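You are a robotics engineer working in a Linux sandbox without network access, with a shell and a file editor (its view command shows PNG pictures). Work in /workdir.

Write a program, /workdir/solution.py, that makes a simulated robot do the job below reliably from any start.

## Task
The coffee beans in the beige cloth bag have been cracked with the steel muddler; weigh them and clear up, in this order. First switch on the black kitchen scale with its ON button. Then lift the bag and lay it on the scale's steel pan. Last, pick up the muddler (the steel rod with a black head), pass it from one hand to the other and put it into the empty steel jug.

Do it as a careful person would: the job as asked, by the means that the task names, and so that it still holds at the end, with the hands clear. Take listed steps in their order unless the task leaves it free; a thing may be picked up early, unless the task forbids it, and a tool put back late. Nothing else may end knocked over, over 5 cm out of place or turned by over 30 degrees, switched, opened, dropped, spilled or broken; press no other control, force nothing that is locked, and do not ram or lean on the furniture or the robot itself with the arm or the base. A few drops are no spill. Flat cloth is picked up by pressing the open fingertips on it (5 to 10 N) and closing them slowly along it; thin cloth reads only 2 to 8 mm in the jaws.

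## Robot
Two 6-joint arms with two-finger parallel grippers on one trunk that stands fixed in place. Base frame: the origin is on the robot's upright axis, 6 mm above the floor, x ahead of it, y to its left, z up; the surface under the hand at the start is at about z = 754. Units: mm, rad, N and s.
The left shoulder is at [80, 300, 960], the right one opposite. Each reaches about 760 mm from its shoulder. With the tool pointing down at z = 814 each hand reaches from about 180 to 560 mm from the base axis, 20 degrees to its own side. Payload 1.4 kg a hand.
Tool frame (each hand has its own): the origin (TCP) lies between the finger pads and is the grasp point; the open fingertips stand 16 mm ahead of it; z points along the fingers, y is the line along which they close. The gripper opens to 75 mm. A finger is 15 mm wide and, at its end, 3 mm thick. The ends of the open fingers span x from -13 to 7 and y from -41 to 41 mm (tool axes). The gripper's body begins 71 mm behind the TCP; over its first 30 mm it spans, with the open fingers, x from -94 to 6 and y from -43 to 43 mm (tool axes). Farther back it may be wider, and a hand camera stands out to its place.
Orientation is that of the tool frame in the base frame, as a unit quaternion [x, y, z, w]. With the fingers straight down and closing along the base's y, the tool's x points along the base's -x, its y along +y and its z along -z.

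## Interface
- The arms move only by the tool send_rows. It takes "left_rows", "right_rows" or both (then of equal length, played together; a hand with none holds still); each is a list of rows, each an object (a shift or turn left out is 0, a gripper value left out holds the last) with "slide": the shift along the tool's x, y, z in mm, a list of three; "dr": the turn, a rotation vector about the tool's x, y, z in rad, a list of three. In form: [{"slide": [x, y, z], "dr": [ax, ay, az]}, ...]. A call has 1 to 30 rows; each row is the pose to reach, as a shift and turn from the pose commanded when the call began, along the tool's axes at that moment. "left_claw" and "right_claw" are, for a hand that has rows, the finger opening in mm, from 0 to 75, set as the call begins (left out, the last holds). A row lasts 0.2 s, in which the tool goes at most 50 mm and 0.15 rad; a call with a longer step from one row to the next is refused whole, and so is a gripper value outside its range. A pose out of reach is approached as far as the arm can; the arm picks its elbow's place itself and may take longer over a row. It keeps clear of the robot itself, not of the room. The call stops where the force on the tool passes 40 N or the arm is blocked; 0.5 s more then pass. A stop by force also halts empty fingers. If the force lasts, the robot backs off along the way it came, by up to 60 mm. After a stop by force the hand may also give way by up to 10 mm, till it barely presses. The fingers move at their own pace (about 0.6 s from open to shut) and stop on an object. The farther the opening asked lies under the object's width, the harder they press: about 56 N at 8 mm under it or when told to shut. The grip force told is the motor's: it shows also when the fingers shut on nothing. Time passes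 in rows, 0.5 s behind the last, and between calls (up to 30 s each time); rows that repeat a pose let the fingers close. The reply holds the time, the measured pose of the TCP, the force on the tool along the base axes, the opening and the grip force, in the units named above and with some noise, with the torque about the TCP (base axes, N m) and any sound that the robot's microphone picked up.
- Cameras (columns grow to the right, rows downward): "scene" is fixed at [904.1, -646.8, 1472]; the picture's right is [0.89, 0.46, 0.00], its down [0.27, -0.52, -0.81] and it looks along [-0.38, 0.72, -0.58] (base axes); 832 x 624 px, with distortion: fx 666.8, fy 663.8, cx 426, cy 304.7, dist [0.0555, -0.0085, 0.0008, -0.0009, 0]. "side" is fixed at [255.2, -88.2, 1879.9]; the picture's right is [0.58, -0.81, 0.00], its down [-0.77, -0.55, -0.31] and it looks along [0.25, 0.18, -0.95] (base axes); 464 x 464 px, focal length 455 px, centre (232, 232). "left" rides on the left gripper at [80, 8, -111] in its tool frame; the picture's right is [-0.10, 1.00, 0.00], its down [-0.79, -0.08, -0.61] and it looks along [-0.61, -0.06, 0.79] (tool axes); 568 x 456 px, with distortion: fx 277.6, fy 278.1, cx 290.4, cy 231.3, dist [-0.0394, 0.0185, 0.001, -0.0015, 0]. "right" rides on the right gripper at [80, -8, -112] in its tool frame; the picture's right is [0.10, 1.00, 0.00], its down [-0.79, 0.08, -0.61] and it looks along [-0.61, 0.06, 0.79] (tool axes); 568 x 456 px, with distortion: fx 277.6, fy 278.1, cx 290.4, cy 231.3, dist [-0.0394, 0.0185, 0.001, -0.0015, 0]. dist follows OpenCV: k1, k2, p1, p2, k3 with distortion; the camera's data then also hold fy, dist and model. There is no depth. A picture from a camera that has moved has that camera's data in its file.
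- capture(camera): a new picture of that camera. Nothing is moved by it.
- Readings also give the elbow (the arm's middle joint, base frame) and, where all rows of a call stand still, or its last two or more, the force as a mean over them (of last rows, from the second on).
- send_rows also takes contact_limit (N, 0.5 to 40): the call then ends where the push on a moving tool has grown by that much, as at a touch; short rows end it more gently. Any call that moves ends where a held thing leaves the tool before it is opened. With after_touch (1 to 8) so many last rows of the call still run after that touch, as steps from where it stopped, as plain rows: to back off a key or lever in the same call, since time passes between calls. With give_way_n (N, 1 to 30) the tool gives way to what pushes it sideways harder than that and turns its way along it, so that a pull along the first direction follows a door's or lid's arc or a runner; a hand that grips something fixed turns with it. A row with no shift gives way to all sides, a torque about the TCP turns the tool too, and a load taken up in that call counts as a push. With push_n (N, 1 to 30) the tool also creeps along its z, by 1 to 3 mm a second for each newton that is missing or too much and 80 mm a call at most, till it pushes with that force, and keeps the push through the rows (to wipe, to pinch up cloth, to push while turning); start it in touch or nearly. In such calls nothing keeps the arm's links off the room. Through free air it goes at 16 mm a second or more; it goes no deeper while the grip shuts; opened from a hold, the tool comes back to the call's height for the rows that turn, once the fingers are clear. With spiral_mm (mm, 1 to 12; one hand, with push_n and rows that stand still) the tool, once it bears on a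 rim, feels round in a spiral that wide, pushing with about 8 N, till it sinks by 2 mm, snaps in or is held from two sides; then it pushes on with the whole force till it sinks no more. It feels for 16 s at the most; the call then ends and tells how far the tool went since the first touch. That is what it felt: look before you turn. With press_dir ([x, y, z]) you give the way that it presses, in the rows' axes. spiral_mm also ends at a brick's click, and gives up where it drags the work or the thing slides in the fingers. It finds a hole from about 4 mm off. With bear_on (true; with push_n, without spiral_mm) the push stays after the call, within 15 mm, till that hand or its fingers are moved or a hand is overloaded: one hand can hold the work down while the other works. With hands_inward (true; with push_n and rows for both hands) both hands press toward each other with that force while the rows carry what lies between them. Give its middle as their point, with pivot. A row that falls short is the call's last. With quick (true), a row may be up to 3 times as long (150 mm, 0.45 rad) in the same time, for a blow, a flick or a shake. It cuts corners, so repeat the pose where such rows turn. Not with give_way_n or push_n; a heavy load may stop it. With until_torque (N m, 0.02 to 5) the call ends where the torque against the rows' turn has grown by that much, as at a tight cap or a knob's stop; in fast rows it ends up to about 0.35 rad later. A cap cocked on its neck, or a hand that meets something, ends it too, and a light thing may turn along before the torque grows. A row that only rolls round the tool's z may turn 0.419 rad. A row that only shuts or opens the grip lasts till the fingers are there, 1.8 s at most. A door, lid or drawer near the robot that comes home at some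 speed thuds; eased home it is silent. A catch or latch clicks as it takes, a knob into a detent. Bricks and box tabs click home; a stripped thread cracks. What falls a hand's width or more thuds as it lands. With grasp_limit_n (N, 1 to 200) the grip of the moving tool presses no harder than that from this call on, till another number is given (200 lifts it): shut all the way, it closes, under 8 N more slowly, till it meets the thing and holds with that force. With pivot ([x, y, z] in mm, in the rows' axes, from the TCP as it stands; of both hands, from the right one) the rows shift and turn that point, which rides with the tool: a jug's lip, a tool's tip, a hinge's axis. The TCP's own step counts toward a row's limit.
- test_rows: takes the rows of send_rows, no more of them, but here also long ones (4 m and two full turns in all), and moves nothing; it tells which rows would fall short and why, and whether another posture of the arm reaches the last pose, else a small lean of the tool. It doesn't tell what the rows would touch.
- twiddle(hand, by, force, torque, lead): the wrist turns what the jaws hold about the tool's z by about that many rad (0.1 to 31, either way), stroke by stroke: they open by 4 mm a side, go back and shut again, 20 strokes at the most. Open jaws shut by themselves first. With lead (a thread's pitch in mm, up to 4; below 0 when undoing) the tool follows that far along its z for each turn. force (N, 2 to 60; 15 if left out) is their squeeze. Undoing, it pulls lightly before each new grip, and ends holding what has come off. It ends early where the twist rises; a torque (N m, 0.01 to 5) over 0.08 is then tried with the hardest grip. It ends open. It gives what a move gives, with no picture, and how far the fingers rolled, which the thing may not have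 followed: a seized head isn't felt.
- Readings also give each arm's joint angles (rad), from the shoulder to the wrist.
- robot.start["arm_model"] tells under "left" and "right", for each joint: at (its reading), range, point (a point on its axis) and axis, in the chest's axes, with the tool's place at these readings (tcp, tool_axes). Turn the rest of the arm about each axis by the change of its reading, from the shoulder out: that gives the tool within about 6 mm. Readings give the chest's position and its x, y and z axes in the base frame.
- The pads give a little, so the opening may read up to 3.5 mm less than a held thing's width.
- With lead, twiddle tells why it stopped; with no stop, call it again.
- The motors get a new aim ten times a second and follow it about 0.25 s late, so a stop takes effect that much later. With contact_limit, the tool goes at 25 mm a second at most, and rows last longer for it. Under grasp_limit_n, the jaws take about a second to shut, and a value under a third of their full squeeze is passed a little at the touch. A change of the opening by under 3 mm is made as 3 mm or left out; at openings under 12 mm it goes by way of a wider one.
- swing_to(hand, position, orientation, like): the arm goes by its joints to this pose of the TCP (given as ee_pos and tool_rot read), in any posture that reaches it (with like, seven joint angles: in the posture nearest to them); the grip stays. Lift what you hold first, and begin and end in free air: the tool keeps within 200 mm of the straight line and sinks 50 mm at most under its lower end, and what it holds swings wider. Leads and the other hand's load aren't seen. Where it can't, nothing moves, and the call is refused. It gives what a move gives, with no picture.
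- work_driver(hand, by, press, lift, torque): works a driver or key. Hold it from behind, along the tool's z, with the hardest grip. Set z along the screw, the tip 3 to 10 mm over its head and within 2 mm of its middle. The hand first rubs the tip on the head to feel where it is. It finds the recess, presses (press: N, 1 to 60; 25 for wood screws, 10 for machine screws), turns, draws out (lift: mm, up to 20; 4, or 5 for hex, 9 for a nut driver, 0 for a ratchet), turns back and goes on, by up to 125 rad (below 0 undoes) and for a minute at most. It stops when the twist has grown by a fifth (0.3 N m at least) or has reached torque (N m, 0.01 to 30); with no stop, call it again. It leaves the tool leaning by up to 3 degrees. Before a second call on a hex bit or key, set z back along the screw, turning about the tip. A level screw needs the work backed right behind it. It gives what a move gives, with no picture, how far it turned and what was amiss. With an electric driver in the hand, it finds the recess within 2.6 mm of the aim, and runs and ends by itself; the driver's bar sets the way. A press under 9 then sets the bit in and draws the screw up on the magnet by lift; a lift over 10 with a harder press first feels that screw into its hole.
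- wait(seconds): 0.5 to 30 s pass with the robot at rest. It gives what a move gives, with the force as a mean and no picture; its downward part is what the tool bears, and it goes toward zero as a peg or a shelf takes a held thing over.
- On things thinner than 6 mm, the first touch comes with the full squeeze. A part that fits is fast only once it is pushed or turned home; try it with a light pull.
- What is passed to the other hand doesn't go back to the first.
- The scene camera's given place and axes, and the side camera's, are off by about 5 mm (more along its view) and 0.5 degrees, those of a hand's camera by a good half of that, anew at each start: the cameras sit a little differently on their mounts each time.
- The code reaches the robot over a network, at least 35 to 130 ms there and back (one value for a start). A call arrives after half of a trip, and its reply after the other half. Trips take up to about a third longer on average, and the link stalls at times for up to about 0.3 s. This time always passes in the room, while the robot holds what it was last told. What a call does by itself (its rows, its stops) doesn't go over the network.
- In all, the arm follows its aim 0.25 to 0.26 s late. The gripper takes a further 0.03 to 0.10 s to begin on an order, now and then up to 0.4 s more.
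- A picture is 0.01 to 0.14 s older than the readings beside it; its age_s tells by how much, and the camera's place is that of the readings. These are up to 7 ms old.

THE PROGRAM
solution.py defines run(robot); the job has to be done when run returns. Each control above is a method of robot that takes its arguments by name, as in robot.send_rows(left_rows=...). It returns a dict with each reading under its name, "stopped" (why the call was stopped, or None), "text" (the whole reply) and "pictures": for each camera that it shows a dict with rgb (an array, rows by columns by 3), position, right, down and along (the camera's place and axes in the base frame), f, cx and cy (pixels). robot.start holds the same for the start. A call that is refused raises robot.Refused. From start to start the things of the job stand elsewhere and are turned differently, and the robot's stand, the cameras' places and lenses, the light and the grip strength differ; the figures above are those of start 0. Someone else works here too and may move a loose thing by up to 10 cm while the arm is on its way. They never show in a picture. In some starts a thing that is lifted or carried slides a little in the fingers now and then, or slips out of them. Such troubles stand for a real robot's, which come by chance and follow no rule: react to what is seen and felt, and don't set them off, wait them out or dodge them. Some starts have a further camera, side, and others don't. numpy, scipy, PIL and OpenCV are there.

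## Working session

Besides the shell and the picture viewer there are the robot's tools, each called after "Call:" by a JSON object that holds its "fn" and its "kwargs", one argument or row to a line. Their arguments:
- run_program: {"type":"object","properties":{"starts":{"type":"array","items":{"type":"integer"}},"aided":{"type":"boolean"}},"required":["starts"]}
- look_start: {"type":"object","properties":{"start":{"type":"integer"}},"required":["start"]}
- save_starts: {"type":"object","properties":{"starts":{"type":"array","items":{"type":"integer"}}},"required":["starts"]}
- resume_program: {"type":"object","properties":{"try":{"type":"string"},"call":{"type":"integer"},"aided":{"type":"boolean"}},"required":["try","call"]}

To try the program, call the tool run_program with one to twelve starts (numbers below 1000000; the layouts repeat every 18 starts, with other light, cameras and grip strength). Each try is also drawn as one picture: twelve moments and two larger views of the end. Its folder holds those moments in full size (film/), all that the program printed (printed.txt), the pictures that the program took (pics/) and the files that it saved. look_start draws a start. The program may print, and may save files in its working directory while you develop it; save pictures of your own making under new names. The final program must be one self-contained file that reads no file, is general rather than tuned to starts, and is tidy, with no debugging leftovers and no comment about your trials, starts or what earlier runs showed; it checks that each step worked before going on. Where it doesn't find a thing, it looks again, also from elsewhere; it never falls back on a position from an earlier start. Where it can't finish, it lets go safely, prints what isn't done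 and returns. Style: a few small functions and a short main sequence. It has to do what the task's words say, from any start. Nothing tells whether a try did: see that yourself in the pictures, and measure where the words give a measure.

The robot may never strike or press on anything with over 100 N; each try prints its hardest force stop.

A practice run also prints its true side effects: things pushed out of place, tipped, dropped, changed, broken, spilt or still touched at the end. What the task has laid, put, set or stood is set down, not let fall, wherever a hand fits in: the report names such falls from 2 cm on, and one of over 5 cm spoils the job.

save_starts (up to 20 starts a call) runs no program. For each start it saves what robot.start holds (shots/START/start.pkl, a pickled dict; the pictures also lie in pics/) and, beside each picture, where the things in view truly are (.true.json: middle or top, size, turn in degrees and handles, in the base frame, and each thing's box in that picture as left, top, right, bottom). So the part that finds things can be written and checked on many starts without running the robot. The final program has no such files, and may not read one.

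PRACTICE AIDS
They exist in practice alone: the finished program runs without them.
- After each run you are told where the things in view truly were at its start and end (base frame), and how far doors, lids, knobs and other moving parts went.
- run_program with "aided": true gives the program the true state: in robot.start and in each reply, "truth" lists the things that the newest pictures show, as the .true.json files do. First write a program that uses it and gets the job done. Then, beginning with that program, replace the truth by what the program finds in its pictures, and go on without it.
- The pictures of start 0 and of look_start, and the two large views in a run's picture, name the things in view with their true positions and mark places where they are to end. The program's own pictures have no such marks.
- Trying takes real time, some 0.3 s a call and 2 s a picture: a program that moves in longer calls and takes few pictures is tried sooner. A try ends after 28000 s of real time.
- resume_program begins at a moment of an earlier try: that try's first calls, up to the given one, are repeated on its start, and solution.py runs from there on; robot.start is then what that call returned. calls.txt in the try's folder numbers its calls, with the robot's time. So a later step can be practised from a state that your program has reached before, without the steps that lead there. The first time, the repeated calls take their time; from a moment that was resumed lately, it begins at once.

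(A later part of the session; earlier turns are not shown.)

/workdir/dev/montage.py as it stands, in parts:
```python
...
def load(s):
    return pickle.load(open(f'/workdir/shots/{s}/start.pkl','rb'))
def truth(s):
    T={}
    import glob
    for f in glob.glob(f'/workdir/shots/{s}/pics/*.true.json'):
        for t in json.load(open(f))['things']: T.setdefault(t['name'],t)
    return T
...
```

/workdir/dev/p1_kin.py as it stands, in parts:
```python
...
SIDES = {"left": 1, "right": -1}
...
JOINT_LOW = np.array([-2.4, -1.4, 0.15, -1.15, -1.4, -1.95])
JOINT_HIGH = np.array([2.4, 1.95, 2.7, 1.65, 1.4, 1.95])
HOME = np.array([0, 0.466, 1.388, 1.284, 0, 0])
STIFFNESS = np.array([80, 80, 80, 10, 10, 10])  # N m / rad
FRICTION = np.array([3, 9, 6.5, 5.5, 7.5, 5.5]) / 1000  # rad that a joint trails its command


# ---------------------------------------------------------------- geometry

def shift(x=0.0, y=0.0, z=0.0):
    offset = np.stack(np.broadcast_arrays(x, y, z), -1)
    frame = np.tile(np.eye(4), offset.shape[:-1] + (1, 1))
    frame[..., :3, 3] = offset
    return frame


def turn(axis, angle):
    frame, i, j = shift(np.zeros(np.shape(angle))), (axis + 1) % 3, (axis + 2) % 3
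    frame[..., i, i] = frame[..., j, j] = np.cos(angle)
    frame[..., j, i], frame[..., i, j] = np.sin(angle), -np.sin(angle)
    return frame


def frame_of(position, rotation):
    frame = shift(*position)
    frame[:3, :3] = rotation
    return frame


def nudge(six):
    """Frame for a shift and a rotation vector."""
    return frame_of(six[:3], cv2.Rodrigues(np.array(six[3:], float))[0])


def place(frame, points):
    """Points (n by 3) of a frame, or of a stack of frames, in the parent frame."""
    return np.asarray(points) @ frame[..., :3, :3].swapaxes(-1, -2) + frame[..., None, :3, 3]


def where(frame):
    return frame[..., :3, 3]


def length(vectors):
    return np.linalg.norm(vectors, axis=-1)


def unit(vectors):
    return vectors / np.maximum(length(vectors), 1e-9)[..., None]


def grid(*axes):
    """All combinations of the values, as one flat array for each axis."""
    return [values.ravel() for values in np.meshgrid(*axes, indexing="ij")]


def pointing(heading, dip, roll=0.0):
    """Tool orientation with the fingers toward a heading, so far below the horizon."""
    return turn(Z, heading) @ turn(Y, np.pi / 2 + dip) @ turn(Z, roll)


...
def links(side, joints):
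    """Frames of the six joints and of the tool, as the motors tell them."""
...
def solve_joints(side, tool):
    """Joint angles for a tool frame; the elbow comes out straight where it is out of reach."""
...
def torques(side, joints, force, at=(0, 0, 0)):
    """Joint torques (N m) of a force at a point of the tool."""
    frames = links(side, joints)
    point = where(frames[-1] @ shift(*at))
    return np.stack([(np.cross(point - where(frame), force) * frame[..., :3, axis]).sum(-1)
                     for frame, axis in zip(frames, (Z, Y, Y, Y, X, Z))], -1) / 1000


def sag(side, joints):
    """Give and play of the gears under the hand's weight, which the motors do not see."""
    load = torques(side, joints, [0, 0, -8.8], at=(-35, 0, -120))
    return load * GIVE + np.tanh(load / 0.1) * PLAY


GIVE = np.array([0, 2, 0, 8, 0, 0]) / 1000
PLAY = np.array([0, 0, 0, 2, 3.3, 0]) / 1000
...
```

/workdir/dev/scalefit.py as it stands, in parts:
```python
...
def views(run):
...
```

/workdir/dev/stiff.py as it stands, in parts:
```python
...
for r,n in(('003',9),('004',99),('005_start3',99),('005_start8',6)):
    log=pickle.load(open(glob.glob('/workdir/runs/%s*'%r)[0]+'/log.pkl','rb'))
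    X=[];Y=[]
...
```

View /workdir/out/z.png

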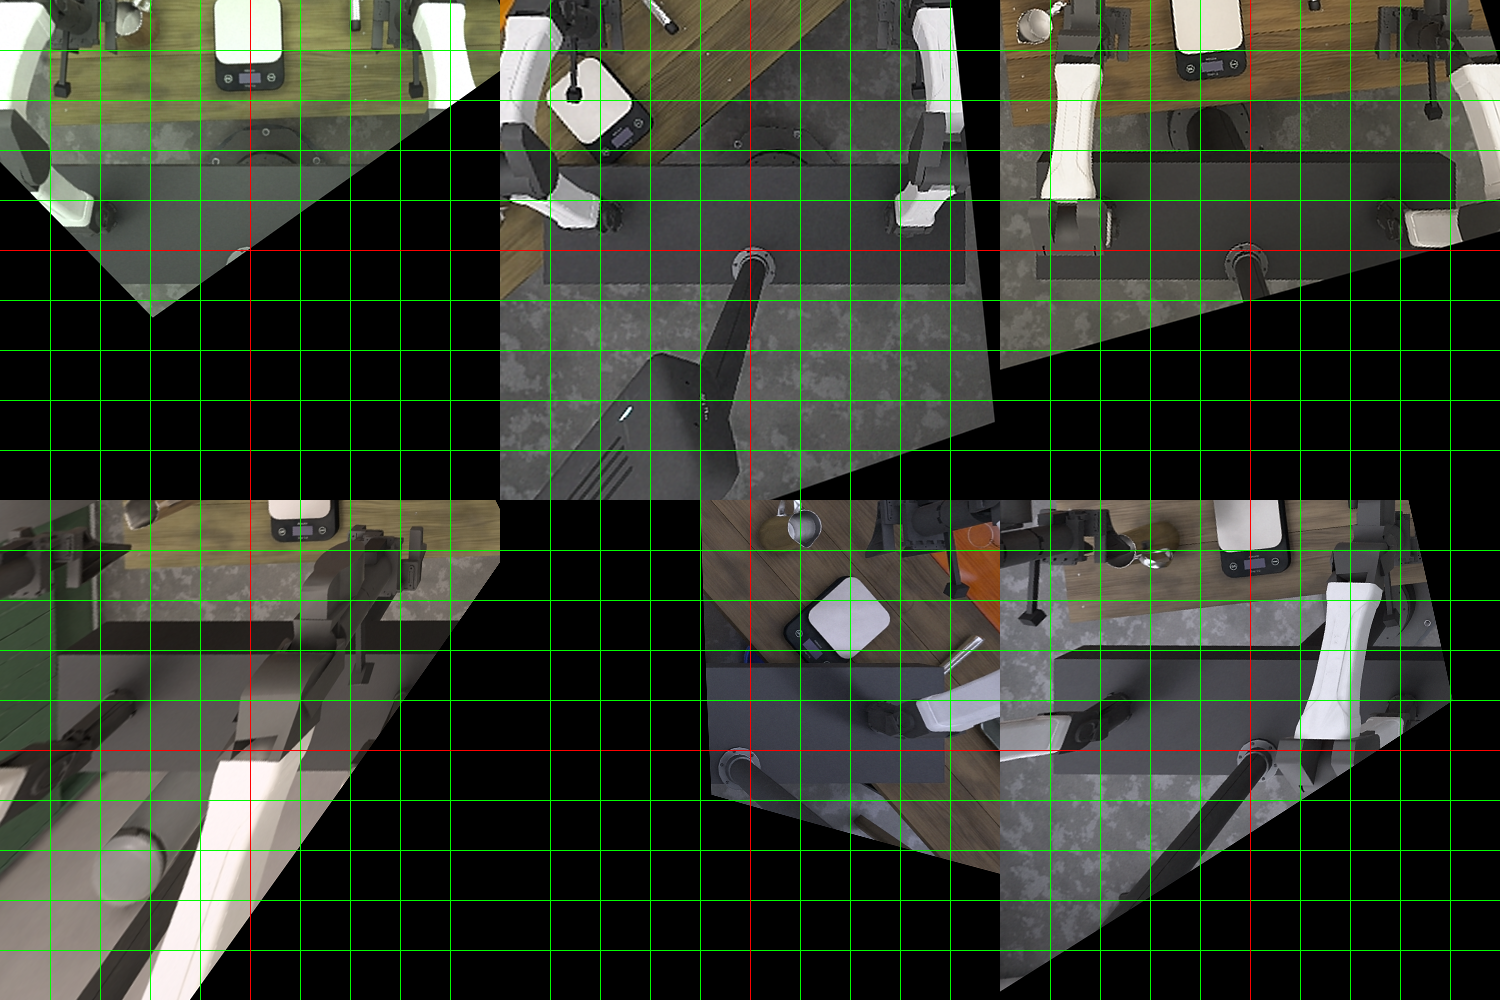

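View /workdir/out/z1.png

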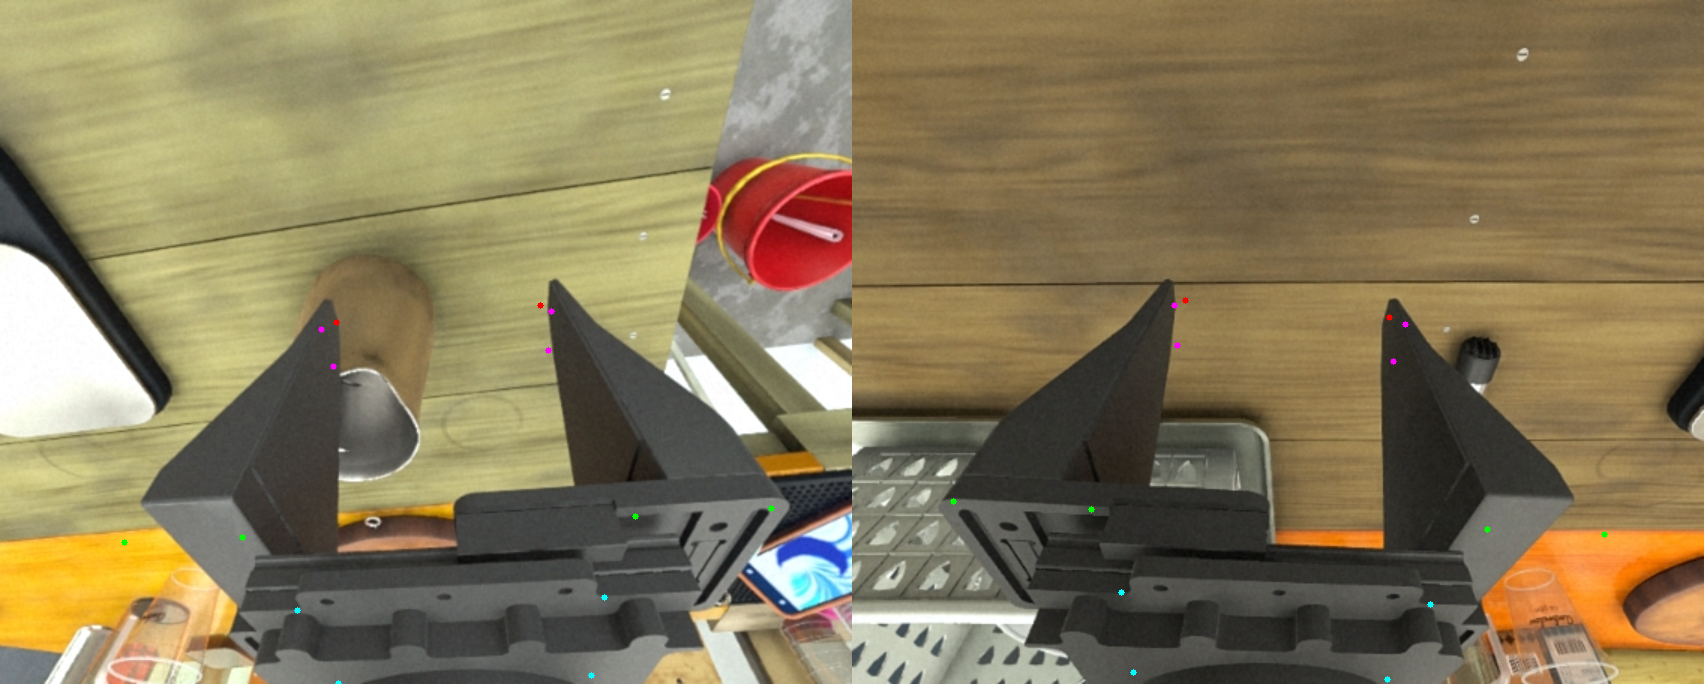

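```bash
cd /workdir/dev; python3 - <<'E'
s=open('p1_kin.py').read()
s=s[:s.index('GIVE = np.array')].rstrip()+'\n'
s=s.replace('''FRICTION = np.array([3, 9, 6.5, 5.5, 7.5, 5.5]) / 1000  # rad that a joint trails its command
''','''FRICTION = np.array([3, 9, 6.5, 5.5, 7.5, 5.5]) / 1000  # rad that a joint trails its command
GIVE = np.array([0, 2.7, 0, 8, 11, 0]) / 1000  # rad / N m
PLAY = np.array([0, 0, 0, 2, 2, 0]) / 1000  # rad
PARK = np.array([0.5, -0.3, 1.76, 1.44, 0, 0])  # the left arm's; the right one's is its mirror image
FINGERTIP = np.array([5.0, 0, 16])
BODY = np.array([  # the hand as balls: tool x, y, z and radius
    [-22, 25, -86, 28], [-22, -25, -86, 28], [-66, 25, -86, 28], [-66, -25, -86, 28],
    [-44, 0, -125, 36], [-44, 0, -166, 42], [80, 0, -111, 18], [35, 0, -135, 12]])

# What the readings hide, as a mean and a spread. Arm: joint zeros, tilt and shift of its foot, camera mount.
ARM_MEAN = np.r_[0, 0, 0.0045, 0, 0, 0, 0, -0.0196, 0, 0, 0, 2, np.zeros(6)]
ARM_SPREAD = np.r_[0.007, 0.005, 0.007, 0.05, 0.035, 0.045, 0.004, 0.005, 0.002, 1, 1.5, 1.5, [2] * 3, [0.0035] * 3]
CAMERA_SPREAD = np.r_[4, 4, 7, [0.007] * 3]
SLOTS = {"left": slice(0, 18), "right": slice(18, 36), "scene": slice(36, 42), "side": slice(42, 48),
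         "scale": slice(48, 52), "jitter": slice(52, 58)}
JITTER = np.r_[[0.6] * 3, [0.002] * 3]
''')
open('p1_kin.py','w').write(s)
E
cat > p2_rig.py <<'E'


class Trouble(Exception):
    """A step cannot be done."""


class Arm:
    """One arm: true poses from its readings, and moves in joint space."""

    def __init__(self, rig, name):
        self.rig, self.name, self.side = rig, name, SIDES[name]
        self.command = self.joints()
        self.mount = np.linalg.inv(self.told()) @ camera_frame(rig.reply["pictures"][name])
        self.load = np.zeros((0, 4))

    def read(self, key):
        return self.rig.reply[f"{self.name}_{key}"]

    def told(self):
        return frame_of(self.read("ee_pos"), Rotation.from_quat(self.read("tool_rot")).as_matrix())

    def joints(self):
        return solve_joints(self.side, self.told())

    def bias(self, errors=None):
        """Error of the joint zeros, and the frame that corrects the arm as a whole."""
        errors = (self.rig.errors if errors is None else errors)[SLOTS[self.name]]
        tilt = nudge(np.r_[0, 0, 0, errors[6:9]])
        home, bent = links(self.side, np.array([HOME, HOME + errors[:6] + sag(self.side, HOME)]))[-1]
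        return errors[:6], shift(*(where(home) - where(tilt @ bent) + errors[9:12])) @ tilt

    def frames(self, joints, errors=None):
        zeros, base = self.bias(errors)
        return [base @ frame for frame in links(self.side, joints + zeros + sag(self.side, joints))]

    def tool(self):
        return self.frames(self.joints())[-1]

    def solve(self, tool):
        """Joint readings at which the tool truly has this frame; NaN where it cannot."""
        zeros, base = self.bias()
        joints = solve_joints(self.side, np.linalg.inv(base) @ tool)
        reached = joints[..., 2] > 0.01
        joints = joints - zeros - sag(self.side, joints)
        reached &= ((joints > JOINT_LOW) & (joints < JOINT_HIGH)).all(-1)
        return np.where(reached[..., None], joints, np.nan)

    def balls(self, joints):
        """Centres and radii of balls that cover the arm's far half, its hand and its load."""
        frames, half = self.frames(joints), self.read("finger_gap") / 2
        fingers = [[x, sign * (half + out), z, radius] for sign in (1, -1)
                   for x, out, z, radius in ((3, 2, 12, 4), (-5, 5, -18, 12), (-12, 10, -52, 20))]
        parts = np.vstack([fingers, BODY, self.load])
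        elbow, wrist = where(frames[2]), where(frames[3])
        forearm = np.stack([elbow + (wrist - elbow) * part for part in (0, 0.33, 0.67, 1)], -2)
        return np.concatenate([place(frames[-1], parts[:, :3]), forearm], -2), np.r_[parts[:, 3], [42] * 4]

    def send(self, path, claw=None, **options):
        """Command these joint angles, one row each. Returns why the robot stopped, if it did."""
        for first in range(0, len(path), 30):
            part = np.array(path[first:first + 30])
            steps = np.linalg.inv(links(self.side, self.command)[-1]) @ links(self.side, part)[-1]
            options[f"{self.name}_rows"] = [{"slide": where(step).tolist(),
                                             "dr": Rotation.from_matrix(step[:3, :3]).as_rotvec().tolist()}
                                            for step in steps]
            if claw is not None:
                options[f"{self.name}_claw"] = float(claw)
            self.rig.reply = self.rig.robot.send_rows(**options)
            self.command = self.joints() if self.rig.reply["stopped"] else part[-1]
            if self.rig.reply["stopped"]:
                return self.rig.reply["stopped"]
        return None

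    def follow(self, *goals, pace=1.0):
        """Move the command through joint goals, at a share of the full pace."""
        path = [self.command]
        for goal in goals:
            tools = links(self.side, np.linspace(path[-1], goal, 11))[-1]
            far = length(np.diff(where(tools), axis=0)).max() / 35
            turned = length(np.diff(tools[:, :3, :3], axis=0).reshape(-1, 9)).max() / 0.16
            path += list(np.linspace(path[-1], goal, int(10 * max(far, turned) / pace) + 2)[1:])
        return self.send(path[1:])

    def grip(self, opening, rows=4):
        return self.send([self.command] * rows, claw=opening)

    def settle(self, goal, within=1.5):
        """Work the command until friction and load no longer keep the tool off its goal."""
        for _ in range(6):
            miss, lag = goal - self.joints(), self.command - self.joints()
            if length(where(links(self.side, goal)[-1]) - where(self.told())) < within:
                break
            reverse = (miss * lag < 0) & (np.abs(miss) > 0.002)
            self.follow(self.command + miss + reverse * np.sign(miss) * FRICTION)

    def leaning(self, joints, force):
        """The command with which the fingertips, held at these joint angles, push with a force."""
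        return joints + torques(self.side, joints, force, FINGERTIP) / STIFFNESS


def camera_frame(picture):
    return frame_of(picture["position"], np.column_stack([picture[axis] for axis in ("right", "down", "along")]))


class View:
    """A picture, and the way from the base frame into it."""

    def __init__(self, rig, name, picture):
        self.rig, self.name, self.picture, self.arm = rig, name, picture, rig.arms.get(name)
        self.told = camera_frame(picture)
        self.image = np.log(picture["rgb"].astype(np.float32) + 12)
        if self.arm:
            self.joints = solve_joints(self.arm.side, self.told @ np.linalg.inv(self.arm.mount))
            self.hide_gripper(self.arm.read("finger_gap") / 2)

    def hide_gripper(self, half):
        parts = [[[x, sign * (half + out), z] for x, out, z in
                  ((9, -2, 19), (9, 5, 19), (-14, -2, 0), (-45, -2, -66), (12, -2, -66), (12, 32, -66), (12, 20, -35))]
                 for sign in (1, -1)]
        parts.append([[x, y, z] for y in (-45, 45) for x, z in ((10, -64), (-30, -71), (-94, -110), (0, -125))])
        mask = np.zeros(self.image.shape[:2], np.uint8)
        for part in parts:
            cv2.fillConvexPoly(mask, cv2.convexHull(self.pixels(part, self.arm.mount).astype(np.int32)), 1)
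        self.image[mask > 0] = np.nan

    def frame(self, errors=None):
        errors = self.rig.errors if errors is None else errors
        seat = self.arm.frames(self.joints, errors)[-1] @ self.arm.mount if self.arm else self.told
        return seat @ nudge(errors[SLOTS[self.name]][-6:] + errors[SLOTS["jitter"]])

    def pixels(self, points, frame=None):
        frame, picture = self.frame() if frame is None else frame, self.picture
        x, y, depth = np.moveaxis((np.asarray(points) - where(frame)) @ frame[:3, :3], -1, 0)
        x, y = np.clip([x, y] / np.maximum(depth, 1e-3), -1.6, 1.6)
        k1, k2, p1, p2, k3 = picture.get("dist", np.zeros(5))
        square = np.minimum(x * x + y * y, 2.0)
        radial = 1 + square * (k1 + square * (k2 + square * k3))
        u = x * radial + 2 * p1 * x * y + p2 * (square + 2 * x * x)
        v = y * radial + p1 * (square + 2 * y * y) + 2 * p2 * x * y
        return np.stack([picture["f"] * u + picture["cx"], picture.get("fy", picture["f"]) * v + picture["cy"]], -1)

    def tone(self, mix, blur):
        """The picture's log colours mixed into one channel, and smoothed."""
        return cv2.GaussianBlur(self.image @ np.float32(mix), (0, 0), blur)


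def sample(image, pixels):
    """Values of an image at a 2-D array of pixel positions; NaN outside."""
    return cv2.remap(image, pixels.astype(np.float32), None, cv2.INTER_LINEAR,
                     borderMode=cv2.BORDER_CONSTANT, borderValue=np.nan)


class Rig:
    """The robot with its latest readings, and what has been learnt about it and the room."""

    def __init__(self, robot):
        self.robot, self.reply = robot, robot.start
        self.errors = np.r_[ARM_MEAN, ARM_MEAN, np.zeros(12), 0, 0, TABLE_GUESS + PAN_HEIGHT, 0, np.zeros(6)]
        self.doubt = np.diag(np.r_[ARM_SPREAD, ARM_SPREAD, CAMERA_SPREAD, CAMERA_SPREAD, 0, 0, 12, 0, JITTER]**2)
        self.arms = {name: Arm(self, name) for name in SIDES}
        self.fixed = [name for name in ("scene", "side") if name in robot.start["pictures"]]
        self.views, self.found = [], {}

    def look(self, name):
        self.views.append(View(self, name, self.robot.capture(camera=name)["pictures"][name]))
        return self.views[-1]

    @property
    def table(self):
        return self.errors[SLOTS["scale"]][Z] - PAN_HEIGHT

    def other(self, arm):
        return next(other for other in self.arms.values() if other is not arm)


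TABLE_GUESS, PAN_HEIGHT = 760.0, 24.0
E
cat > p3_fit.py <<'E'


# ---------------------------------------------------------------- seeing

GREY = (1 / 3, 1 / 3, 1 / 3)


def rim(x, y, z, half_x, half_y, corner, count):
    """Edge marks round a rounded rectangle that is brighter than its surroundings.

    A mark is a point, the way to its bright side and the way along its edge."""
    marks = []
    for quarter, signs in enumerate(((1, 1), (-1, 1), (-1, -1), (1, -1))):
        inner = np.array([half_x - corner, half_y - corner, 0])
        for angle in (quarter + np.array([0.125, 0.375, 0.625, 0.875])) * np.pi / 2 if corner else []:
            out = np.array([np.cos(angle), np.sin(angle), 0])
            marks.append((inner * [*signs, 0] + corner * out, out))
        out = np.round([np.cos(quarter * np.pi / 2), np.sin(quarter * np.pi / 2), 0])
        for part in (np.arange(count) + 0.5) / max(count, 1) * 2 - 1:
            marks.append((out * [half_x, half_y, 0] + part * inner * np.cross([0, 0, 1], out), out))
    return np.array([(point + [x, y, z], -out, np.cross([0, 0, 1], out)) for point, out in marks])


ON_BUTTON = np.array([-108.2, 48, -4.8])
SCALE_MARKS = np.vstack([rim(0, 0, 0, 74.9, 72.8, 26.5, 8), rim(-108.2, 0, -6, 10.6, 23.6, 0, 4),
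                         rim(*ON_BUTTON, 8.6, 8.6, 8.6, 0), rim(*ON_BUTTON * [1, -1, 1], 8.6, 8.6, 8.6, 0)])


def standing(x, y, z, heading):
    return shift(x, y, z) @ turn(Z, heading)


def marks_in_picture(view, marks, camera):
    """Pixels of marks, given the camera's frame among them, and the way across each edge."""
    pixels, bright, along = (view.pixels(marks[:, 0] + step, camera) for step in (0, marks[:, 1], marks[:, 2]))
    across = unit((along - pixels)[:, ::-1] * [1, -1])
    return pixels, across * np.sign((across * (bright - pixels)).sum(1))[:, None]


def fit_edges(view, model, mean, doubt, mix=GREY):
    """Fit a model's edges to a picture, starting from a belief about its parameters.

    model(parameters) gives the edge marks and the camera's frame among them.
    Returns the new belief and the share of the marks that lie on an edge."""
    values, axes = np.linalg.eigh(doubt)
    root = axes * np.sqrt(np.maximum(values, 0))

    def linear(offset):
        pixels, across = marks_in_picture(view, *model(mean + root @ offset))
        moved = [model(mean + root @ offset + column * 0.01) for column in root.T]
        slopes = [(view.pixels(marks[:, 0], camera) - pixels) / 0.01 for marks, camera in moved]
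        return pixels, across, np.array(slopes)

    def steps(image, pixels, across, width):
        return np.nan_to_num(sample(image, pixels + across * width) - sample(image, pixels - across * width))

    random, offset = np.random.default_rng(0), np.zeros(len(mean))
    for spread, blur in ((1.2, 3.0), (0.4, 2.0), (0.15, 1.2)):
        pixels, across, slopes = linear(offset)
        trials = random.normal(size=(8000, len(mean))) * spread * random.uniform(0.2, 1, (8000, 1))
        contrast = steps(view.tone(mix, blur), pixels + np.tensordot(trials, slopes, 1), across, blur)
        offset = offset + trials[np.tanh(contrast / 0.3).sum(1).argmax()]
    image = view.tone(mix, 0.7)
    for reach in (6, 4, 2.5, 2):
        pixels, across, slopes = linear(offset)
        slopes, search = (slopes * across).sum(-1), np.arange(-reach, reach + 0.1, 0.25)
        contrast = steps(np.exp(image), pixels + search[:, None, None] * across, across, 0.7)
        best = contrast.argmax(0)
        seen = (best > 0) & (best < len(search) - 1) & (contrast.max(0) > 8)
        wanted, miss = search[best] + offset @ slopes, search[best]
        for _ in range(6):
            weight = seen / (1 + (miss / (reach / 5))**2) / 0.6**2
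            information = np.eye(len(mean)) + slopes * weight @ slopes.T
            offset = np.linalg.solve(information, slopes * weight @ wanted)
            miss = wanted - offset @ slopes
    share = np.mean(seen & (np.abs(miss) < 1))
    return mean + root @ offset, root @ np.linalg.solve(information, root.T), share, length(offset)


def fit_scale(rig, view):
    """Fit the scale in a picture. That tells where it is, and how the camera and its arm are off."""
    def model(errors):
        return SCALE_MARKS, np.linalg.inv(standing(*errors[SLOTS["scale"]])) @ view.frame(errors)

    errors, doubt, share, surprise = fit_edges(view, model, rig.errors, rig.doubt)
    note('fit', view.name, share, surprise)
    if share < 0.4 or surprise > 6:
        return False
    jitter = SLOTS["jitter"]
    errors[jitter], doubt[jitter], doubt[:, jitter] = 0, 0, 0
    doubt[jitter, jitter] = np.diag(JITTER**2)
    rig.errors, rig.doubt = errors, doubt
    return True


def reset_scale(rig, x, y, heading):
    free = SLOTS["scale"].start + np.array([0, 1, 3])
    rig.errors[free], rig.doubt[free], rig.doubt[:, free] = (x, y, heading), 0, 0
    rig.doubt[free, free] = np.array([15, 15, 0.08])**2
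E
cat > off.py <<'E'
"""offline helpers: load the program parts, replay logs"""
import pickle,glob,time,sys,os
src=''.join(open(f).read() for f in sorted(glob.glob('/workdir/dev/p[0-9]_*.py')))
def note(*a): 
    if VERBOSE: print(*[np.round(x,2) if not isinstance(x,str) else x for x in a])
VERBOSE=True
exec(compile(src,'/workdir/out/all.py','exec')); open('/workdir/out/all.py','w').write(src)
np.set_printoptions(precision=2,suppress=True,linewidth=170)
class Fake:
    def __init__(s,start): s.start=start
def things(d): return {t['name']:t for t in d['truth']}
def true_scale(T):
    d=np.array(T['cloth bag']['centre'])-T['steel muddler']['centre']
    return np.r_[T['scale pan']['top'],np.arctan2(d[1],d[0])-np.arctan2(254+240,394-125)]
def save(im,name='z'): cv2.imwrite('/workdir/out/%s.png'%name,np.ascontiguousarray(im[...,::-1]))
def tile(ims,W):
    ims=list(ims)
    while len(ims)%W: ims.append(ims[0]*0)
    return np.vstack([np.hstack(ims[i:i+W]) for i in range(0,len(ims),W)])
E
cat > t1.py <<'E'
from off import *
import off
for run in sorted(glob.glob('/workdir/runs/007*')):
    log=pickle.load(open(run+'/log.pkl','rb')); rig=Rig(Fake(log[0][1])); S=true_scale(things(log[0][1])); reset_scale(rig,S[0]+8,S[1]-8,S[3]+.04); off.VERBOSE=False
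    out=[];t0=time.time(); n={}
    for tag,d,cmd in log[1:]:
        if 'clock' in d: rig.reply=d
        for h,p in d['pictures'].items():
            n[h]=n.get(h,0)+1
            if n[h]>8: continue
            v=View(rig,h,p); a=v.arm.frames(v.joints)[-1] if v.arm else np.eye(4); ok=fit_scale(rig,v); b=v.arm.frames(v.joints)[-1] if v.arm else np.eye(4)
            out.append('%s%s%.1f'%(h[0],':' if ok else '!',length(where(a)-where(b))))
    print(run[-11:],' '.join(out),rig.errors[SLOTS['scale']]-S,np.sqrt(np.diag(rig.doubt))[SLOTS['scale']],round(time.time()-t0))
E
python3 t1.py
```

```text
007_start13 s:0.0 s:0.0 l:2.4 l:0.4 l:0.3 l:0.1 l:0.1 l:0.0 l:0.1 l:0.2 r:3.4 r:1.1 r:0.5 r:1.7 r:0.4 r:0.3 r:0.1 r:0.2 [-0.4  -0.22 -1.31  0.  ] [0.88 1.13 1.17 0.  ] 7
007_start16 s:0.0 s:0.0 l:7.0 l:0.8 l:1.2 l:0.9 l:0.8 l:0.9 l:0.5 l:0.2 r:2.7 r:1.0 r:0.8 r:0.6 r:0.0 r:0.2 r:0.1 r:0.1 [-0.63 -0.67 -0.45  0.  ] [1.02 1.22 1.23 0.  ] 7
007_start20 s:0.0 s:0.0 l:10.1 l:1.3 l:2.5 l:0.4 l:0.5 l:0.2 l:0.4 l:0.2 r:12.0 r:1.3 r:0.7 r:0.6 r:0.3 r:0.2 r:0.1 r:0.2 [ 0.09  0.85  0.36 -0.  ] [1.16 1.33 1.32 0.  ] 7
007_start26 s:0.0 s!0.0 l:5.0 l:0.7 l:0.1 l:0.5 l:0.4 l:0.6 l:0.0 l:0.0 r:6.0 r:0.6 r:0.6 r:1.0 r:1.7 r:0.1 r:1.0 r:0.1 [-0.17  0.8  -1.89 -0.  ] [1.07 1.19 1.28 0.  ] 7
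```

```bash
cd /workdir/dev; cat > p5_plan.py <<'E'


# ---------------------------------------------------------------- moving about

def gaps(arm, joints, ignore=()):
    """Room (mm) between each ball of the arm and the nearest thing that is known to be there."""
    rig, other = arm.rig, arm.rig.other(arm)
    centres, radii = arm.balls(joints)
    x, y, z = np.moveaxis(centres, -1, 0)
    room = np.minimum(z - rig.table, np.max([x - 182, z - 893, 820 - z, np.abs(y) - 422], 0))
    posts = [(60, 300, 60, 1020), (60, -300, 60, 1020), (-30, 0, 45, 2000)]
    for name, shape in rig.found.items():
        posts += [] if name in ignore else shape
    for post_x, post_y, radius, top in posts:
        room = np.minimum(room, np.maximum(np.hypot(x - post_x, y - post_y) - radius, z - top))
    if "arm" not in ignore:
        for centre, radius in zip(*other.balls(other.command)):
            room = np.minimum(room, length(centres - centre) - radius)
    return room - radii


def lowest(arm, joints):
    centres, radii = arm.balls(joints)
    return (centres[..., Z] - radii).min(-1) - arm.rig.table


def strain(joints):
    """Grows as a posture nears the limits of the joints."""
    return (((2 * joints - JOINT_LOW - JOINT_HIGH) / (JOINT_HIGH - JOINT_LOW))**6).sum(-1)


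def ranked(arm, stages, cost, room=25, ignore=()):
    """Rank plans, each a column of tool frames in stages. Returns joints (stage, plan), costs and indices."""
    joints = arm.solve(np.array(np.broadcast_arrays(*stages)))
    index = np.flatnonzero(np.isfinite(joints).all((0, 2)))
    joints = joints[:, index]
    free = gaps(arm, joints, ignore)[..., TIPS:].min((0, 2))
    cost = np.broadcast_to(cost, len(np.broadcast_arrays(*stages)[0]))[index]
    cost = cost + 0.5 * strain(joints).max(0) + 3 * (np.maximum(room - free, 0) / room)**2
    order = np.argsort(cost)
    order = order[free[order] > 0]
    return joints[:, order], cost[order], index[order]


TIPS = 0


def travel(arm, goal, pace=1.0):
    """Go to joint angles by the shortest way that stays high and clear of things."""
    start = arm.command
    detours = np.random.default_rng(0).normal(size=(300, 6)) * np.linspace(0, 0.6, 300)[:, None]
    middles = np.clip((start + goal) / 2 + detours, JOINT_LOW, JOINT_HIGH)
    part = np.linspace(0, 1, 25)[:, None, None]
    bulge = 4 * part * (1 - part)
    ways = start + part * (goal - start) + bulge * (middles - (start + goal) / 2)
    free, height = gaps(arm, ways).min(-1), lowest(arm, ways)
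    from_end = np.minimum(*(length(where(links(arm.side, ways)[-1]) - where(links(arm.side, end)[-1]))
                            for end in (start, goal)))
    short = np.maximum(np.minimum(35, free[[0, -1]].min() + 0.3 * from_end) - free,
                       np.minimum(CRUISE, height[[0, -1]].min() + 0.7 * from_end) - height).max(0)
    short += 1000 * ((ways < JOINT_LOW - 0.1) | (ways > JOINT_HIGH + 0.1)).any((0, 2))
    way = ways[:, np.argmin(np.maximum(short, 0) + 10 * length(detours))]
    note('travel', arm.name, short.min(), np.argmin(np.maximum(short, 0) + 10 * length(detours)), free[:, 0].min())
    stop = arm.follow(*way[[6, 12, 18, 24]], pace=pace)
    if stop:
        note('STOP', stop)
    return stop


CRUISE = 165


def park(arm):
    travel(arm, PARK * [arm.side, 1, 1, 1, 1, 1])


def bearing(arm, point):
    return np.arctan2(point[Y] - 300 * arm.side, point[X] - 60)


def viewpoints(arm, target, distance):
    """Postures from which the hand's camera has a point in clear view, best first."""
    aside, dip, roll, far = grid(np.linspace(-0.9, 0.9, 7), np.linspace(0.4, 2, 9), np.linspace(-1.2, 1.2, 5),
                                 np.array([0.85, 1, 1.2, 1.5]))
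    sight = where(arm.mount) + (distance * far)[:, None] * [-0.29, 0, 0.96]
    tools = shift(*target) @ pointing(bearing(arm, target) + aside, dip, roll) @ shift(*-sight.T)
    cost = 0.3 * aside**2 + 0.2 * roll**2 + 1.5 * (dip - 1.5)**2 + 2 * np.abs(far - 1)
    (joints,), cost, _ = ranked(arm, [tools], cost, room=40)
    high = lowest(arm, joints) > 120
    return joints[high], cost[high]


def calibrate(arm):
    """Look at the scale from a few very different postures."""
    rig, used, good = arm.rig, [], 0
    while good < 4 and len(used) < 9:
        joints, cost = viewpoints(arm, place(standing(*rig.errors[SLOTS["scale"]]), [[-40, 0, 0]])[0], 330)
        novelty = np.min([length(joints - before) for before in used], 0) if used else 0
        used.append(joints[np.argmin(cost - 2 * np.minimum(novelty, 1.5))])
        travel(arm, used[-1])
        good += fit_scale(rig, rig.look(arm.name))
E
cat > devtail.py <<'E'


# ---- development only
import pickle as _pickle, traceback as _tb
_notes = open('notes.txt', 'w')
def note(*a):
    print(*[np.round(x, 2).tolist() if isinstance(x, (np.ndarray, float, np.floating, list, tuple)) else x for x in a], file=_notes, flush=True)
class Spy:
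    def __init__(s, robot): s.r = robot; s.start = robot.start; s.Refused = robot.Refused; s.log = [('start', {}, robot.start)]; s.truth = {}; s.see(robot.start)
    def see(s, d):
        for t in d.get('truth', []) or []: s.truth[t['name']] = t
    def __getattr__(s, n):
        def f(**k):
            d = getattr(s.r, n)(**k); s.log.append((n, k, d)); s.see(d); return d
        return f
_run = run
def run(robot):
    spy = Spy(robot)
    try: _run(spy)
    except Exception: print(_tb.format_exc()[-900:])
    finally: _pickle.dump(spy.log, open('log.pkl', 'wb'))
E
cat > mk.sh <<'E'
#!/bin/bash
# usage: mk.sh [exp.py]  -> solution.py (development build: parts + experiment + logging)
cd /workdir/dev
cat p[0-9]_*.py "$@" devtail.py > ../solution.py
python3 -m py_compile ../solution.py
E
cat > x0.py <<'E'


def true_scale(T):
    d=np.array(T['cloth bag']['centre'])-T['steel muddler']['centre']
    return np.r_[T['scale pan']['top'],np.arctan2(d[1],d[0])-np.arctan2(254+240,394-125)]
def prepare(robot, names=('left','right')):
    rig=Rig(robot); T=robot.truth; S=true_scale(T); reset_scale(rig,S[0],S[1],S[3]); F=standing(*S); tz=S[2]-24
    rig.found['jug']=[(*T['steel milk jug']['centre'][:2],85,tz+112)]
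    rig.found['scale']=[(*place(F,[[x,0,0]])[0][:2],92,tz+24) for x in(0,-60)]
    rig.found['board']=[(*place(F,[[392,203,0]])[0][:2],132,tz+25)]
    for a in rig.arms.values(): park(a)
    for n in rig.fixed: fit_scale(rig,rig.look(n))
    for n in names: calibrate(rig.arms[n]); park(rig.arms[n])
    note('scale err',rig.errors[SLOTS['scale']]-S)
    return rig
def tip(arm): return place(arm.tool(),[FINGERTIP])[0]
def felt(arm): return np.r_[arm.read('ft_force'),arm.read('torque')]
E
cat > x1.py <<'E'
def run(robot):
    rig=prepare(robot); F=standing(*rig.errors[SLOTS['scale']]); B=place(F,[ON_BUTTON])[0]; plans=[]
    for arm in rig.arms.values():
        arm.grip(0)
        aside,dip,roll=grid(np.linspace(-.9,.9,7),np.linspace(.9,2.3,15),np.linspace(-1.5,1.5,7))
        T=shift(*B)@pointing(bearing(arm,B)+aside,dip,roll)@shift(*-FINGERTIP)
        j,c,i=ranked(arm,[shift(z=h)@T for h in(110,40,12)],3*(dip-1.45)**2+.2*aside**2+.1*roll**2,ignore=['scale'])
        if len(c): plans.append((c[0],arm.name,j[:,0],T[i[0]],(aside[i[0]],dip[i[0]],roll[i[0]])))
    c,n,j,T,p=min(plans,key=lambda p:p[0]); arm=rig.arms[n]; note('plan',n,c,p,j[-1])
    travel(arm,j[0]); fit_scale(rig,rig.look(n)); B=place(standing(*rig.errors[SLOTS['scale']]),[ON_BUTTON])[0]; T=shift(*B-place(T,[FINGERTIP])[0])@T
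    for force in (4,8,16):
        q=arm.solve(np.array([shift(z=h)@T for h in(40,12,0)]))
        arm.follow(q[0],q[1]+np.sign(q[1]-q[0])*0,pace=.5); note('hover',tip(arm)-B)
        for k in range(5):
            miss,lag=q[1]-arm.joints(),arm.command-arm.joints(); rev=(miss*lag<0)&(np.abs(miss)>.002)
            arm.follow(arm.command+miss+rev*np.sign(miss)*FRICTION); note('  settle',tip(arm)-B,(q[1]-arm.joints())*1000,(arm.command-arm.joints())*1000)
        arm.follow(arm.command+q[2]-q[1],pace=.15); note('touch',tip(arm)-B,felt(arm))
        for f in (force/2,force):
            s=arm.follow(arm.leaning(q[2],[0,0,-f]),pace=.2); note('press',f,tip(arm)-B,felt(arm),(arm.command-arm.joints())*STIFFNESS,s)
        rig.look(n); note([ (k,robot.truth[k].get('now')) for k in robot.truth if 'button' in k].__repr__())
        arm.follow(q[2],q[0],pace=.3); arm.follow(j[0]); rig.look(n)
    P=place(standing(*rig.errors[SLOTS['scale']]),[[-20,0,0]])[0]; T=shift(*P-B)@T; q=arm.solve(np.array([shift(z=h)@T for h in(60,12,0)]))
    arm.follow(q[0],q[1],pace=.5); arm.settle(q[1])
    for f in (2,5,10,20):
        s=arm.follow(arm.leaning(q[2],[0,0,-f]),pace=.2); note('pan',f,tip(arm)-P,felt(arm),(arm.command-arm.joints())*STIFFNESS,s); rig.look(n)
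    arm.follow(q[2],q[0],pace=.3); park(arm); rig.look('scene')
E
./mk.sh x0.py x1.py
```

```text
(no output)
```

Call:
{"fn": "run_program", "kwargs": {
  "starts": [0,8],
  "aided": true
}}

```text
start 0: the program ran to its end; ended at 115 s after 78 calls; force stops 0; side effects: none; picture: runs/008_start0/film.png
truly, at the start (base frame, mm): power button middle [351.0, 51.0, 771.0], slid to -0.0 (shut 0.0, open 1.0); cloth bag middle [816.0, 273.0, 785.0]; scale pan top [460.0, 6.0, 778.0], turned -88.0 degrees; steel muddler middle [563.0, -230.0, 767.0], turned -88.0 degrees; steel milk jug middle [484.0, 242.0, 809.0], turned -28.0 degrees; tare button middle [354.0, -45.0, 771.0], slid to -0.0 (shut 0.0, open 1.0); kitchen scale middle [430.0, 5.0, 766.0], turned -88.0 degrees; grey plastic tub middle [676.0, -499.0, 815.0], turned -88.0 degrees; drawstring middle [740.0, 339.0, 762.0]; dish rack middle [719.0, -562.0, 827.0], turned -88.0 degrees; long steel spoon middle [781.0, -482.0, 822.0], turned -88.0 degrees; steel drain tray middle [721.0, -576.0, 762.0], turned -88.0 degrees
truly, at the end (base frame, mm): power button middle [351.0, 51.0, 771.0], slid to -0.0 (shut 0.0, open 1.0); cloth bag middle [816.0, 273.0, 785.0]; scale pan top [460.0, 6.0, 778.0], turned -88.0 degrees; steel muddler middle [563.0, -230.0, 767.0], turned -88.0 degrees; steel milk jug middle [484.0, 242.0, 809.0], turned -28.0 degrees; tall glass middle [346.0, -738.0, 829.0], turned -88.0 degrees; tare button middle [354.0, -45.0, 771.0], slid to -0.0 (shut 0.0, open 1.0)
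truly, parts that move: power button slides from 0 (shut) to 1 (open) mm: -0 at the start, -0 to 1.2 on the way, -0 at the end; tare button slides from 0 (shut) to 1 (open) mm: -0 at the start, -0 to -0 on the way, -0 at the end

start 8: the program ran to its end; ended at 114 s after 78 calls; force stops 0; side effects: none; picture: runs/008_start8/film.png
truly, at the start (base frame, mm): power button middle [188.0, 334.0, 782.0], slid to -0.0 (shut 0.0, open 1.0); cloth bag middle [408.0, 799.0, 795.0]; scale pan top [301.0, 368.0, 789.0], turned -49.0 degrees; steel muddler middle [530.0, 250.0, 777.0], turned -49.0 degrees; steel milk jug middle [78.0, 577.0, 820.0], turned -143.0 degrees; kitchen scale middle [278.0, 349.0, 777.0], turned -49.0 degrees; tare button middle [251.0, 261.0, 782.0], slid to -0.0 (shut 0.0, open 1.0); tall glass middle [681.0, -282.0, 840.0], turned -49.0 degrees; clear plastic cup middle [627.0, 559.0, 814.0], turned -29.0 degrees; filter plate middle [747.0, 540.0, 887.0], turned -49.0 degrees; measuring jug middle [729.0, 533.0, 824.0], turned -159.0 degrees; coffee drip filter middle [747.0, 540.0, 930.0], turned -49.0 degrees; filter lid middle [747.0, 540.0, 987.0], turned -49.0 degrees; grey plastic tub middle [786.0, 112.0, 826.0], turned -49.0 degrees
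truly, at the end (base frame, mm): power button middle [188.0, 334.0, 782.0], slid to -0.0 (shut 0.0, open 1.0); cloth bag middle [408.0, 799.0, 795.0]; scale pan top [301.0, 368.0, 789.0], turned -49.0 degrees; steel muddler middle [530.0, 250.0, 777.0], turned -49.0 degrees; steel milk jug middle [78.0, 577.0, 820.0], turned -143.0 degrees; kitchen scale middle [278.0, 349.0, 777.0], turned -49.0 degrees; tare button middle [251.0, 261.0, 782.0], slid to -0.0 (shut 0.0, open 1.0)
truly, parts that move: power button slides from 0 (shut) to 1 (open) mm: -0 at the start, -0 to 0.9 on the way, -0 at the end; tare button slides from 0 (shut) to 1 (open) mm: -0 at the start, -0 to -0 on the way, -0 at the end
```

```bash
cd /workdir/dev; cat > sh.py <<'E'
"""sh.py run first last [W] -> pictures that the program took"""
import sys,glob,cv2,numpy as np
run=sorted(glob.glob('/workdir/runs/%s*'%sys.argv[1]))[-1]
fs=sorted(glob.glob(run+'/pics/*.png')); fs=fs[int(sys.argv[2]):(int(sys.argv[3]) or None)]; W=int(sys.argv[4]) if len(sys.argv)>4 else 4
w=min(568,1600//W); ims=[]
for f in fs:
    im=cv2.resize(cv2.imread(f),(w,w*4//5),interpolation=cv2.INTER_AREA); cv2.putText(im,f.split('/')[-1][:-4],(5,18),0,.55,(0,0,255),2); ims.append(im)
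while len(ims)%W: ims.append(ims[0]*0)
cv2.imwrite('/workdir/out/z.png',np.vstack([np.hstack(ims[i:i+W]) for i in range(0,len(ims),W)]))
E
grep -v travel ../runs/008_start0/notes.txt; grep -v 'travel\|settle\|fit' ../runs/008_start8/notes.txt; python3 sh.py 008_start0 -12 0
```

```text
fit scene 0.99 0.91
fit side 1.0 0.91
fit left 0.99 0.81
fit left 0.96 1.19
fit left 1.0 1.7
fit left 0.97 1.13
fit right 0.97 1.8
fit right 0.97 1.75
fit right 1.0 1.06
fit right 1.0 2.09
scale err [0.14, 0.59, -0.33, 0.0]
plan left 0.05 [-0.0, 1.4, 0.0] [-0.71, 0.6, 1.52, 0.84, 0.01, -0.02]
fit left 0.86 1.0
hover [3.4, -2.15, 15.45]
  settle [0.05, -0.17, 12.02] [0.83, 0.98, -1.39, 2.56, 2.3, 4.14] [0.84, 2.6, 12.21, -2.94, 7.65, 10.97]
  settle [-2.66, 2.34, 11.12] [0.43, 0.45, -5.1, -5.86, 1.49, 1.84] [1.27, 3.06, 7.11, -3.3, 9.14, 12.81]
  settle [-0.7, 0.78, 11.86] [0.12, -0.26, -0.19, -3.04, -0.97, -7.13] [1.39, 2.8, 0.42, -6.33, 8.17, 5.68]
  settle [-0.19, -1.22, 11.6] [0.81, -1.33, 0.57, 3.13, -4.59, -1.58] [2.2, 1.46, 0.99, -3.21, 3.58, -1.39]
  settle [-0.06, 1.09, 11.46] [-3.97, -0.74, -1.32, 0.07, -4.7, -2.61] [-1.76, 0.73, -0.33, 2.36, -8.62, -4.01]
touch [1.48, -0.45, 3.62] [-1.6, 0.8, 2.1, 0.04, 0.08, -0.04]
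press 2.0 [-0.52, 0.28, 0.57] [1.2, 1.1, 2.3, -0.03, 0.05, -0.07] [-0.05, 0.76, 0.58, -0.05, -0.03, -0.01] None
press 4 [-0.24, 0.75, 0.38] [-1.1, 0.6, 3.1, -0.03, -0.02, 0.03] [-0.23, 1.52, 0.87, -0.03, -0.06, -0.03] None
[('power button', -0.0), ('tare button', -0.0)]
hover [2.52, -2.93, 18.33]
  settle [-0.36, 0.02, 11.12] [0.31, 1.15, -5.89, 7.6, 0.34, 3.81] [0.69, 7.43, 13.13, -9.59, -2.29, 0.98]
  settle [-2.47, 1.82, 10.51] [0.26, -1.73, -4.22, -3.85, -0.4, 1.84] [0.95, 5.7, 2.41, -7.93, -2.69, 2.81]
  settle [1.84, -1.94, 12.47] [-0.13, -3.37, 8.19, 0.78, -0.97, 2.84] [0.83, 2.32, 4.1, -7.15, -3.66, 5.65]
  settle [0.85, -0.66, 11.71] [0.47, -2.63, 3.33, 1.45, 2.23, 3.78] [1.3, -9.31, 7.43, -5.7, -1.43, 9.43]
  settle [0.44, -0.2, 10.51] [-1.11, -1.88, -3.58, 9.03, -2.21, -1.82] [0.2, -11.19, 3.86, 3.32, 3.86, 7.61]
touch [1.84, -0.95, 6.04] [0.2, 0.4, 1.5, 0.04, 0.02, 0.02]
press 4.0 [-0.46, 1.3, -0.02] [-0.4, 1.7, 5.1, 0.04, 0.02, 0.0] [-0.08, 1.74, 0.35, 0.03, -0.01, -0.04] None
press 8 [-0.55, 1.42, -1.32] [0.8, 0.0, 5.6, 0.02, 0.03, -0.02] [-0.09, 3.02, 1.01, 0.07, -0.02, -0.01] None
[('power button', 1.2), ('tare button', -0.0)]
hover [2.39, -2.62, 16.52]
  settle [-1.0, 1.3, 12.04] [-1.49, 5.67, -9.34, 4.64, -0.71, 2.09] [-0.75, 12.64, 0.25, -0.07, -1.85, -0.5]
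  settle [-2.34, 1.37, 10.4] [2.17, -3.77, -1.2, -5.5, 1.4, -0.88] [1.42, 8.86, -7.45, -0.07, -0.45, 4.12]
  settle [-0.62, 0.31, 10.97] [0.95, -5.3, 4.18, -4.86, 0.91, -0.14] [2.37, -5.44, -3.27, -4.94, 0.45, 3.99]
  settle [0.59, 0.22, 11.24] [-2.13, -3.56, 2.57, 0.19, -1.79, -1.04] [0.23, -9.0, 5.8, -4.74, -1.34, 2.95]
  settle [-0.15, -0.73, 11.22] [2.31, -2.84, 1.37, 1.8, 1.44, 1.22] [-0.46, -11.83, 7.17, -2.94, 0.1, 4.16]
touch [3.52, -3.36, 7.5] [0.3, -0.2, 1.8, 0.08, 0.0, 0.0]
press 8.0 [-1.05, 1.22, -1.43] [0.2, -1.3, 7.4, 0.06, 0.02, 0.02] [-0.01, 3.07, 0.88, 0.08, -0.02, 0.01] None
press 16 [-1.44, 1.28, -2.31] [0.4, 0.5, 13.9, 0.03, -0.02, -0.01] [0.1, 5.74, 2.63, 0.08, -0.03, 0.01] None
[('power button', 1.2), ('tare button', -0.0)]
pan 2 [-2.0, 1.19, 1.83] [-1.6, 1.0, 2.9, 0.07, 0.05, 0.0] [0.09, 1.5, -0.0, -0.06, 0.0, -0.02] None
pan 5 [-2.5, 1.17, 0.83] [1.9, -2.4, 4.9, -0.04, 0.04, -0.01] [0.08, 2.99, 0.21, 0.0, -0.02, -0.01] None
pan 10 [-3.03, 1.24, -0.35] [-5.3, 5.0, 9.2, 0.11, 0.02, 0.06] [0.15, 4.91, 1.76, -0.03, -0.03, -0.0] None
pan 20 [-3.55, 1.8, -2.21] [-4.7, 2.7, 19.6, 0.11, -0.04, 0.04] [0.16, 9.19, 4.23, -0.04, -0.05, 0.01] None
scale err [0.27, -0.11, -1.01, -0.0]
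plan left 2.48 [-0.0, 1.7, 0.5] [0.13, 0.1, 2.27, 0.95, 0.03, 0.42]
hover [1.98, 0.57, 13.2]
touch [0.54, -0.02, 1.61] [0.0, 0.3, 1.8, -0.02, 0.03, -0.01]
press 2.0 [1.38, 0.49, 0.13] [-1.3, -0.7, 3.0, 0.04, -0.03, 0.01] [-0.09, 0.64, 0.01, -0.14, 0.03, -0.01] None
press 4 [1.89, 0.29, -0.06] [-2.0, 0.5, 4.8, 0.04, -0.06, -0.08] [0.05, 0.69, 0.27, -0.31, 0.06, -0.0] None
[('power button', 0.9), ('tare button', -0.0)]
hover [2.17, 0.48, 13.51]
touch [4.29, 0.35, 3.09] [1.1, 0.4, 0.8, 0.02, 0.05, -0.01]
press 4.0 [7.11, 0.27, -0.22] [-1.5, 0.8, 5.6, 0.06, -0.08, -0.06] [0.07, 1.01, 0.52, -0.19, 0.02, -0.0] None
press 8 [7.61, 0.46, -0.42] [-1.6, -0.9, 10.2, 0.04, -0.15, -0.07] [-0.02, 1.25, 0.95, -0.55, 0.08, 0.03] None
[('power button', 0.5), ('tare button', -0.0)]
hover [1.58, 0.06, 13.12]
touch [3.55, 0.58, 2.38] [0.1, 0.1, 2.2, 0.0, 0.06, -0.01]
press 8.0 [5.82, 0.27, -0.26] [0.0, 0.2, 8.2, 0.03, -0.05, -0.05] [0.12, 1.26, 0.8, -0.59, 0.1, 0.02] None
press 16 [6.38, 0.37, -0.64] [0.7, 0.1, 15.6, 0.02, -0.21, -0.09] [-0.01, 2.2, 1.25, -1.28, 0.2, 0.07] None
[('power button', 0.7), ('tare button', -0.0)]
pan 2 [4.96, -0.07, 2.72] [0.4, 0.1, 4.1, 0.01, -0.11, -0.01] [0.05, 1.23, 0.67, -0.15, -0.0, 0.02] None
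pan 5 [6.03, -0.37, 2.15] [1.0, 2.0, 7.1, 0.0, 0.0, -0.07] [0.14, 1.8, 0.95, -0.38, 0.04, 0.03] None
pan 10 [6.29, 0.04, 1.87] [1.6, 1.2, 12.0, 0.06, -0.19, -0.08] [-0.0, 3.0, 1.22, -0.78, 0.11, 0.04] None
pan 20 [6.93, -0.68, 1.38] [-2.5, 0.1, 21.0, 0.02, -0.3, -0.05] [0.2, 5.03, 2.18, -1.66, 0.27, 0.09] None
```

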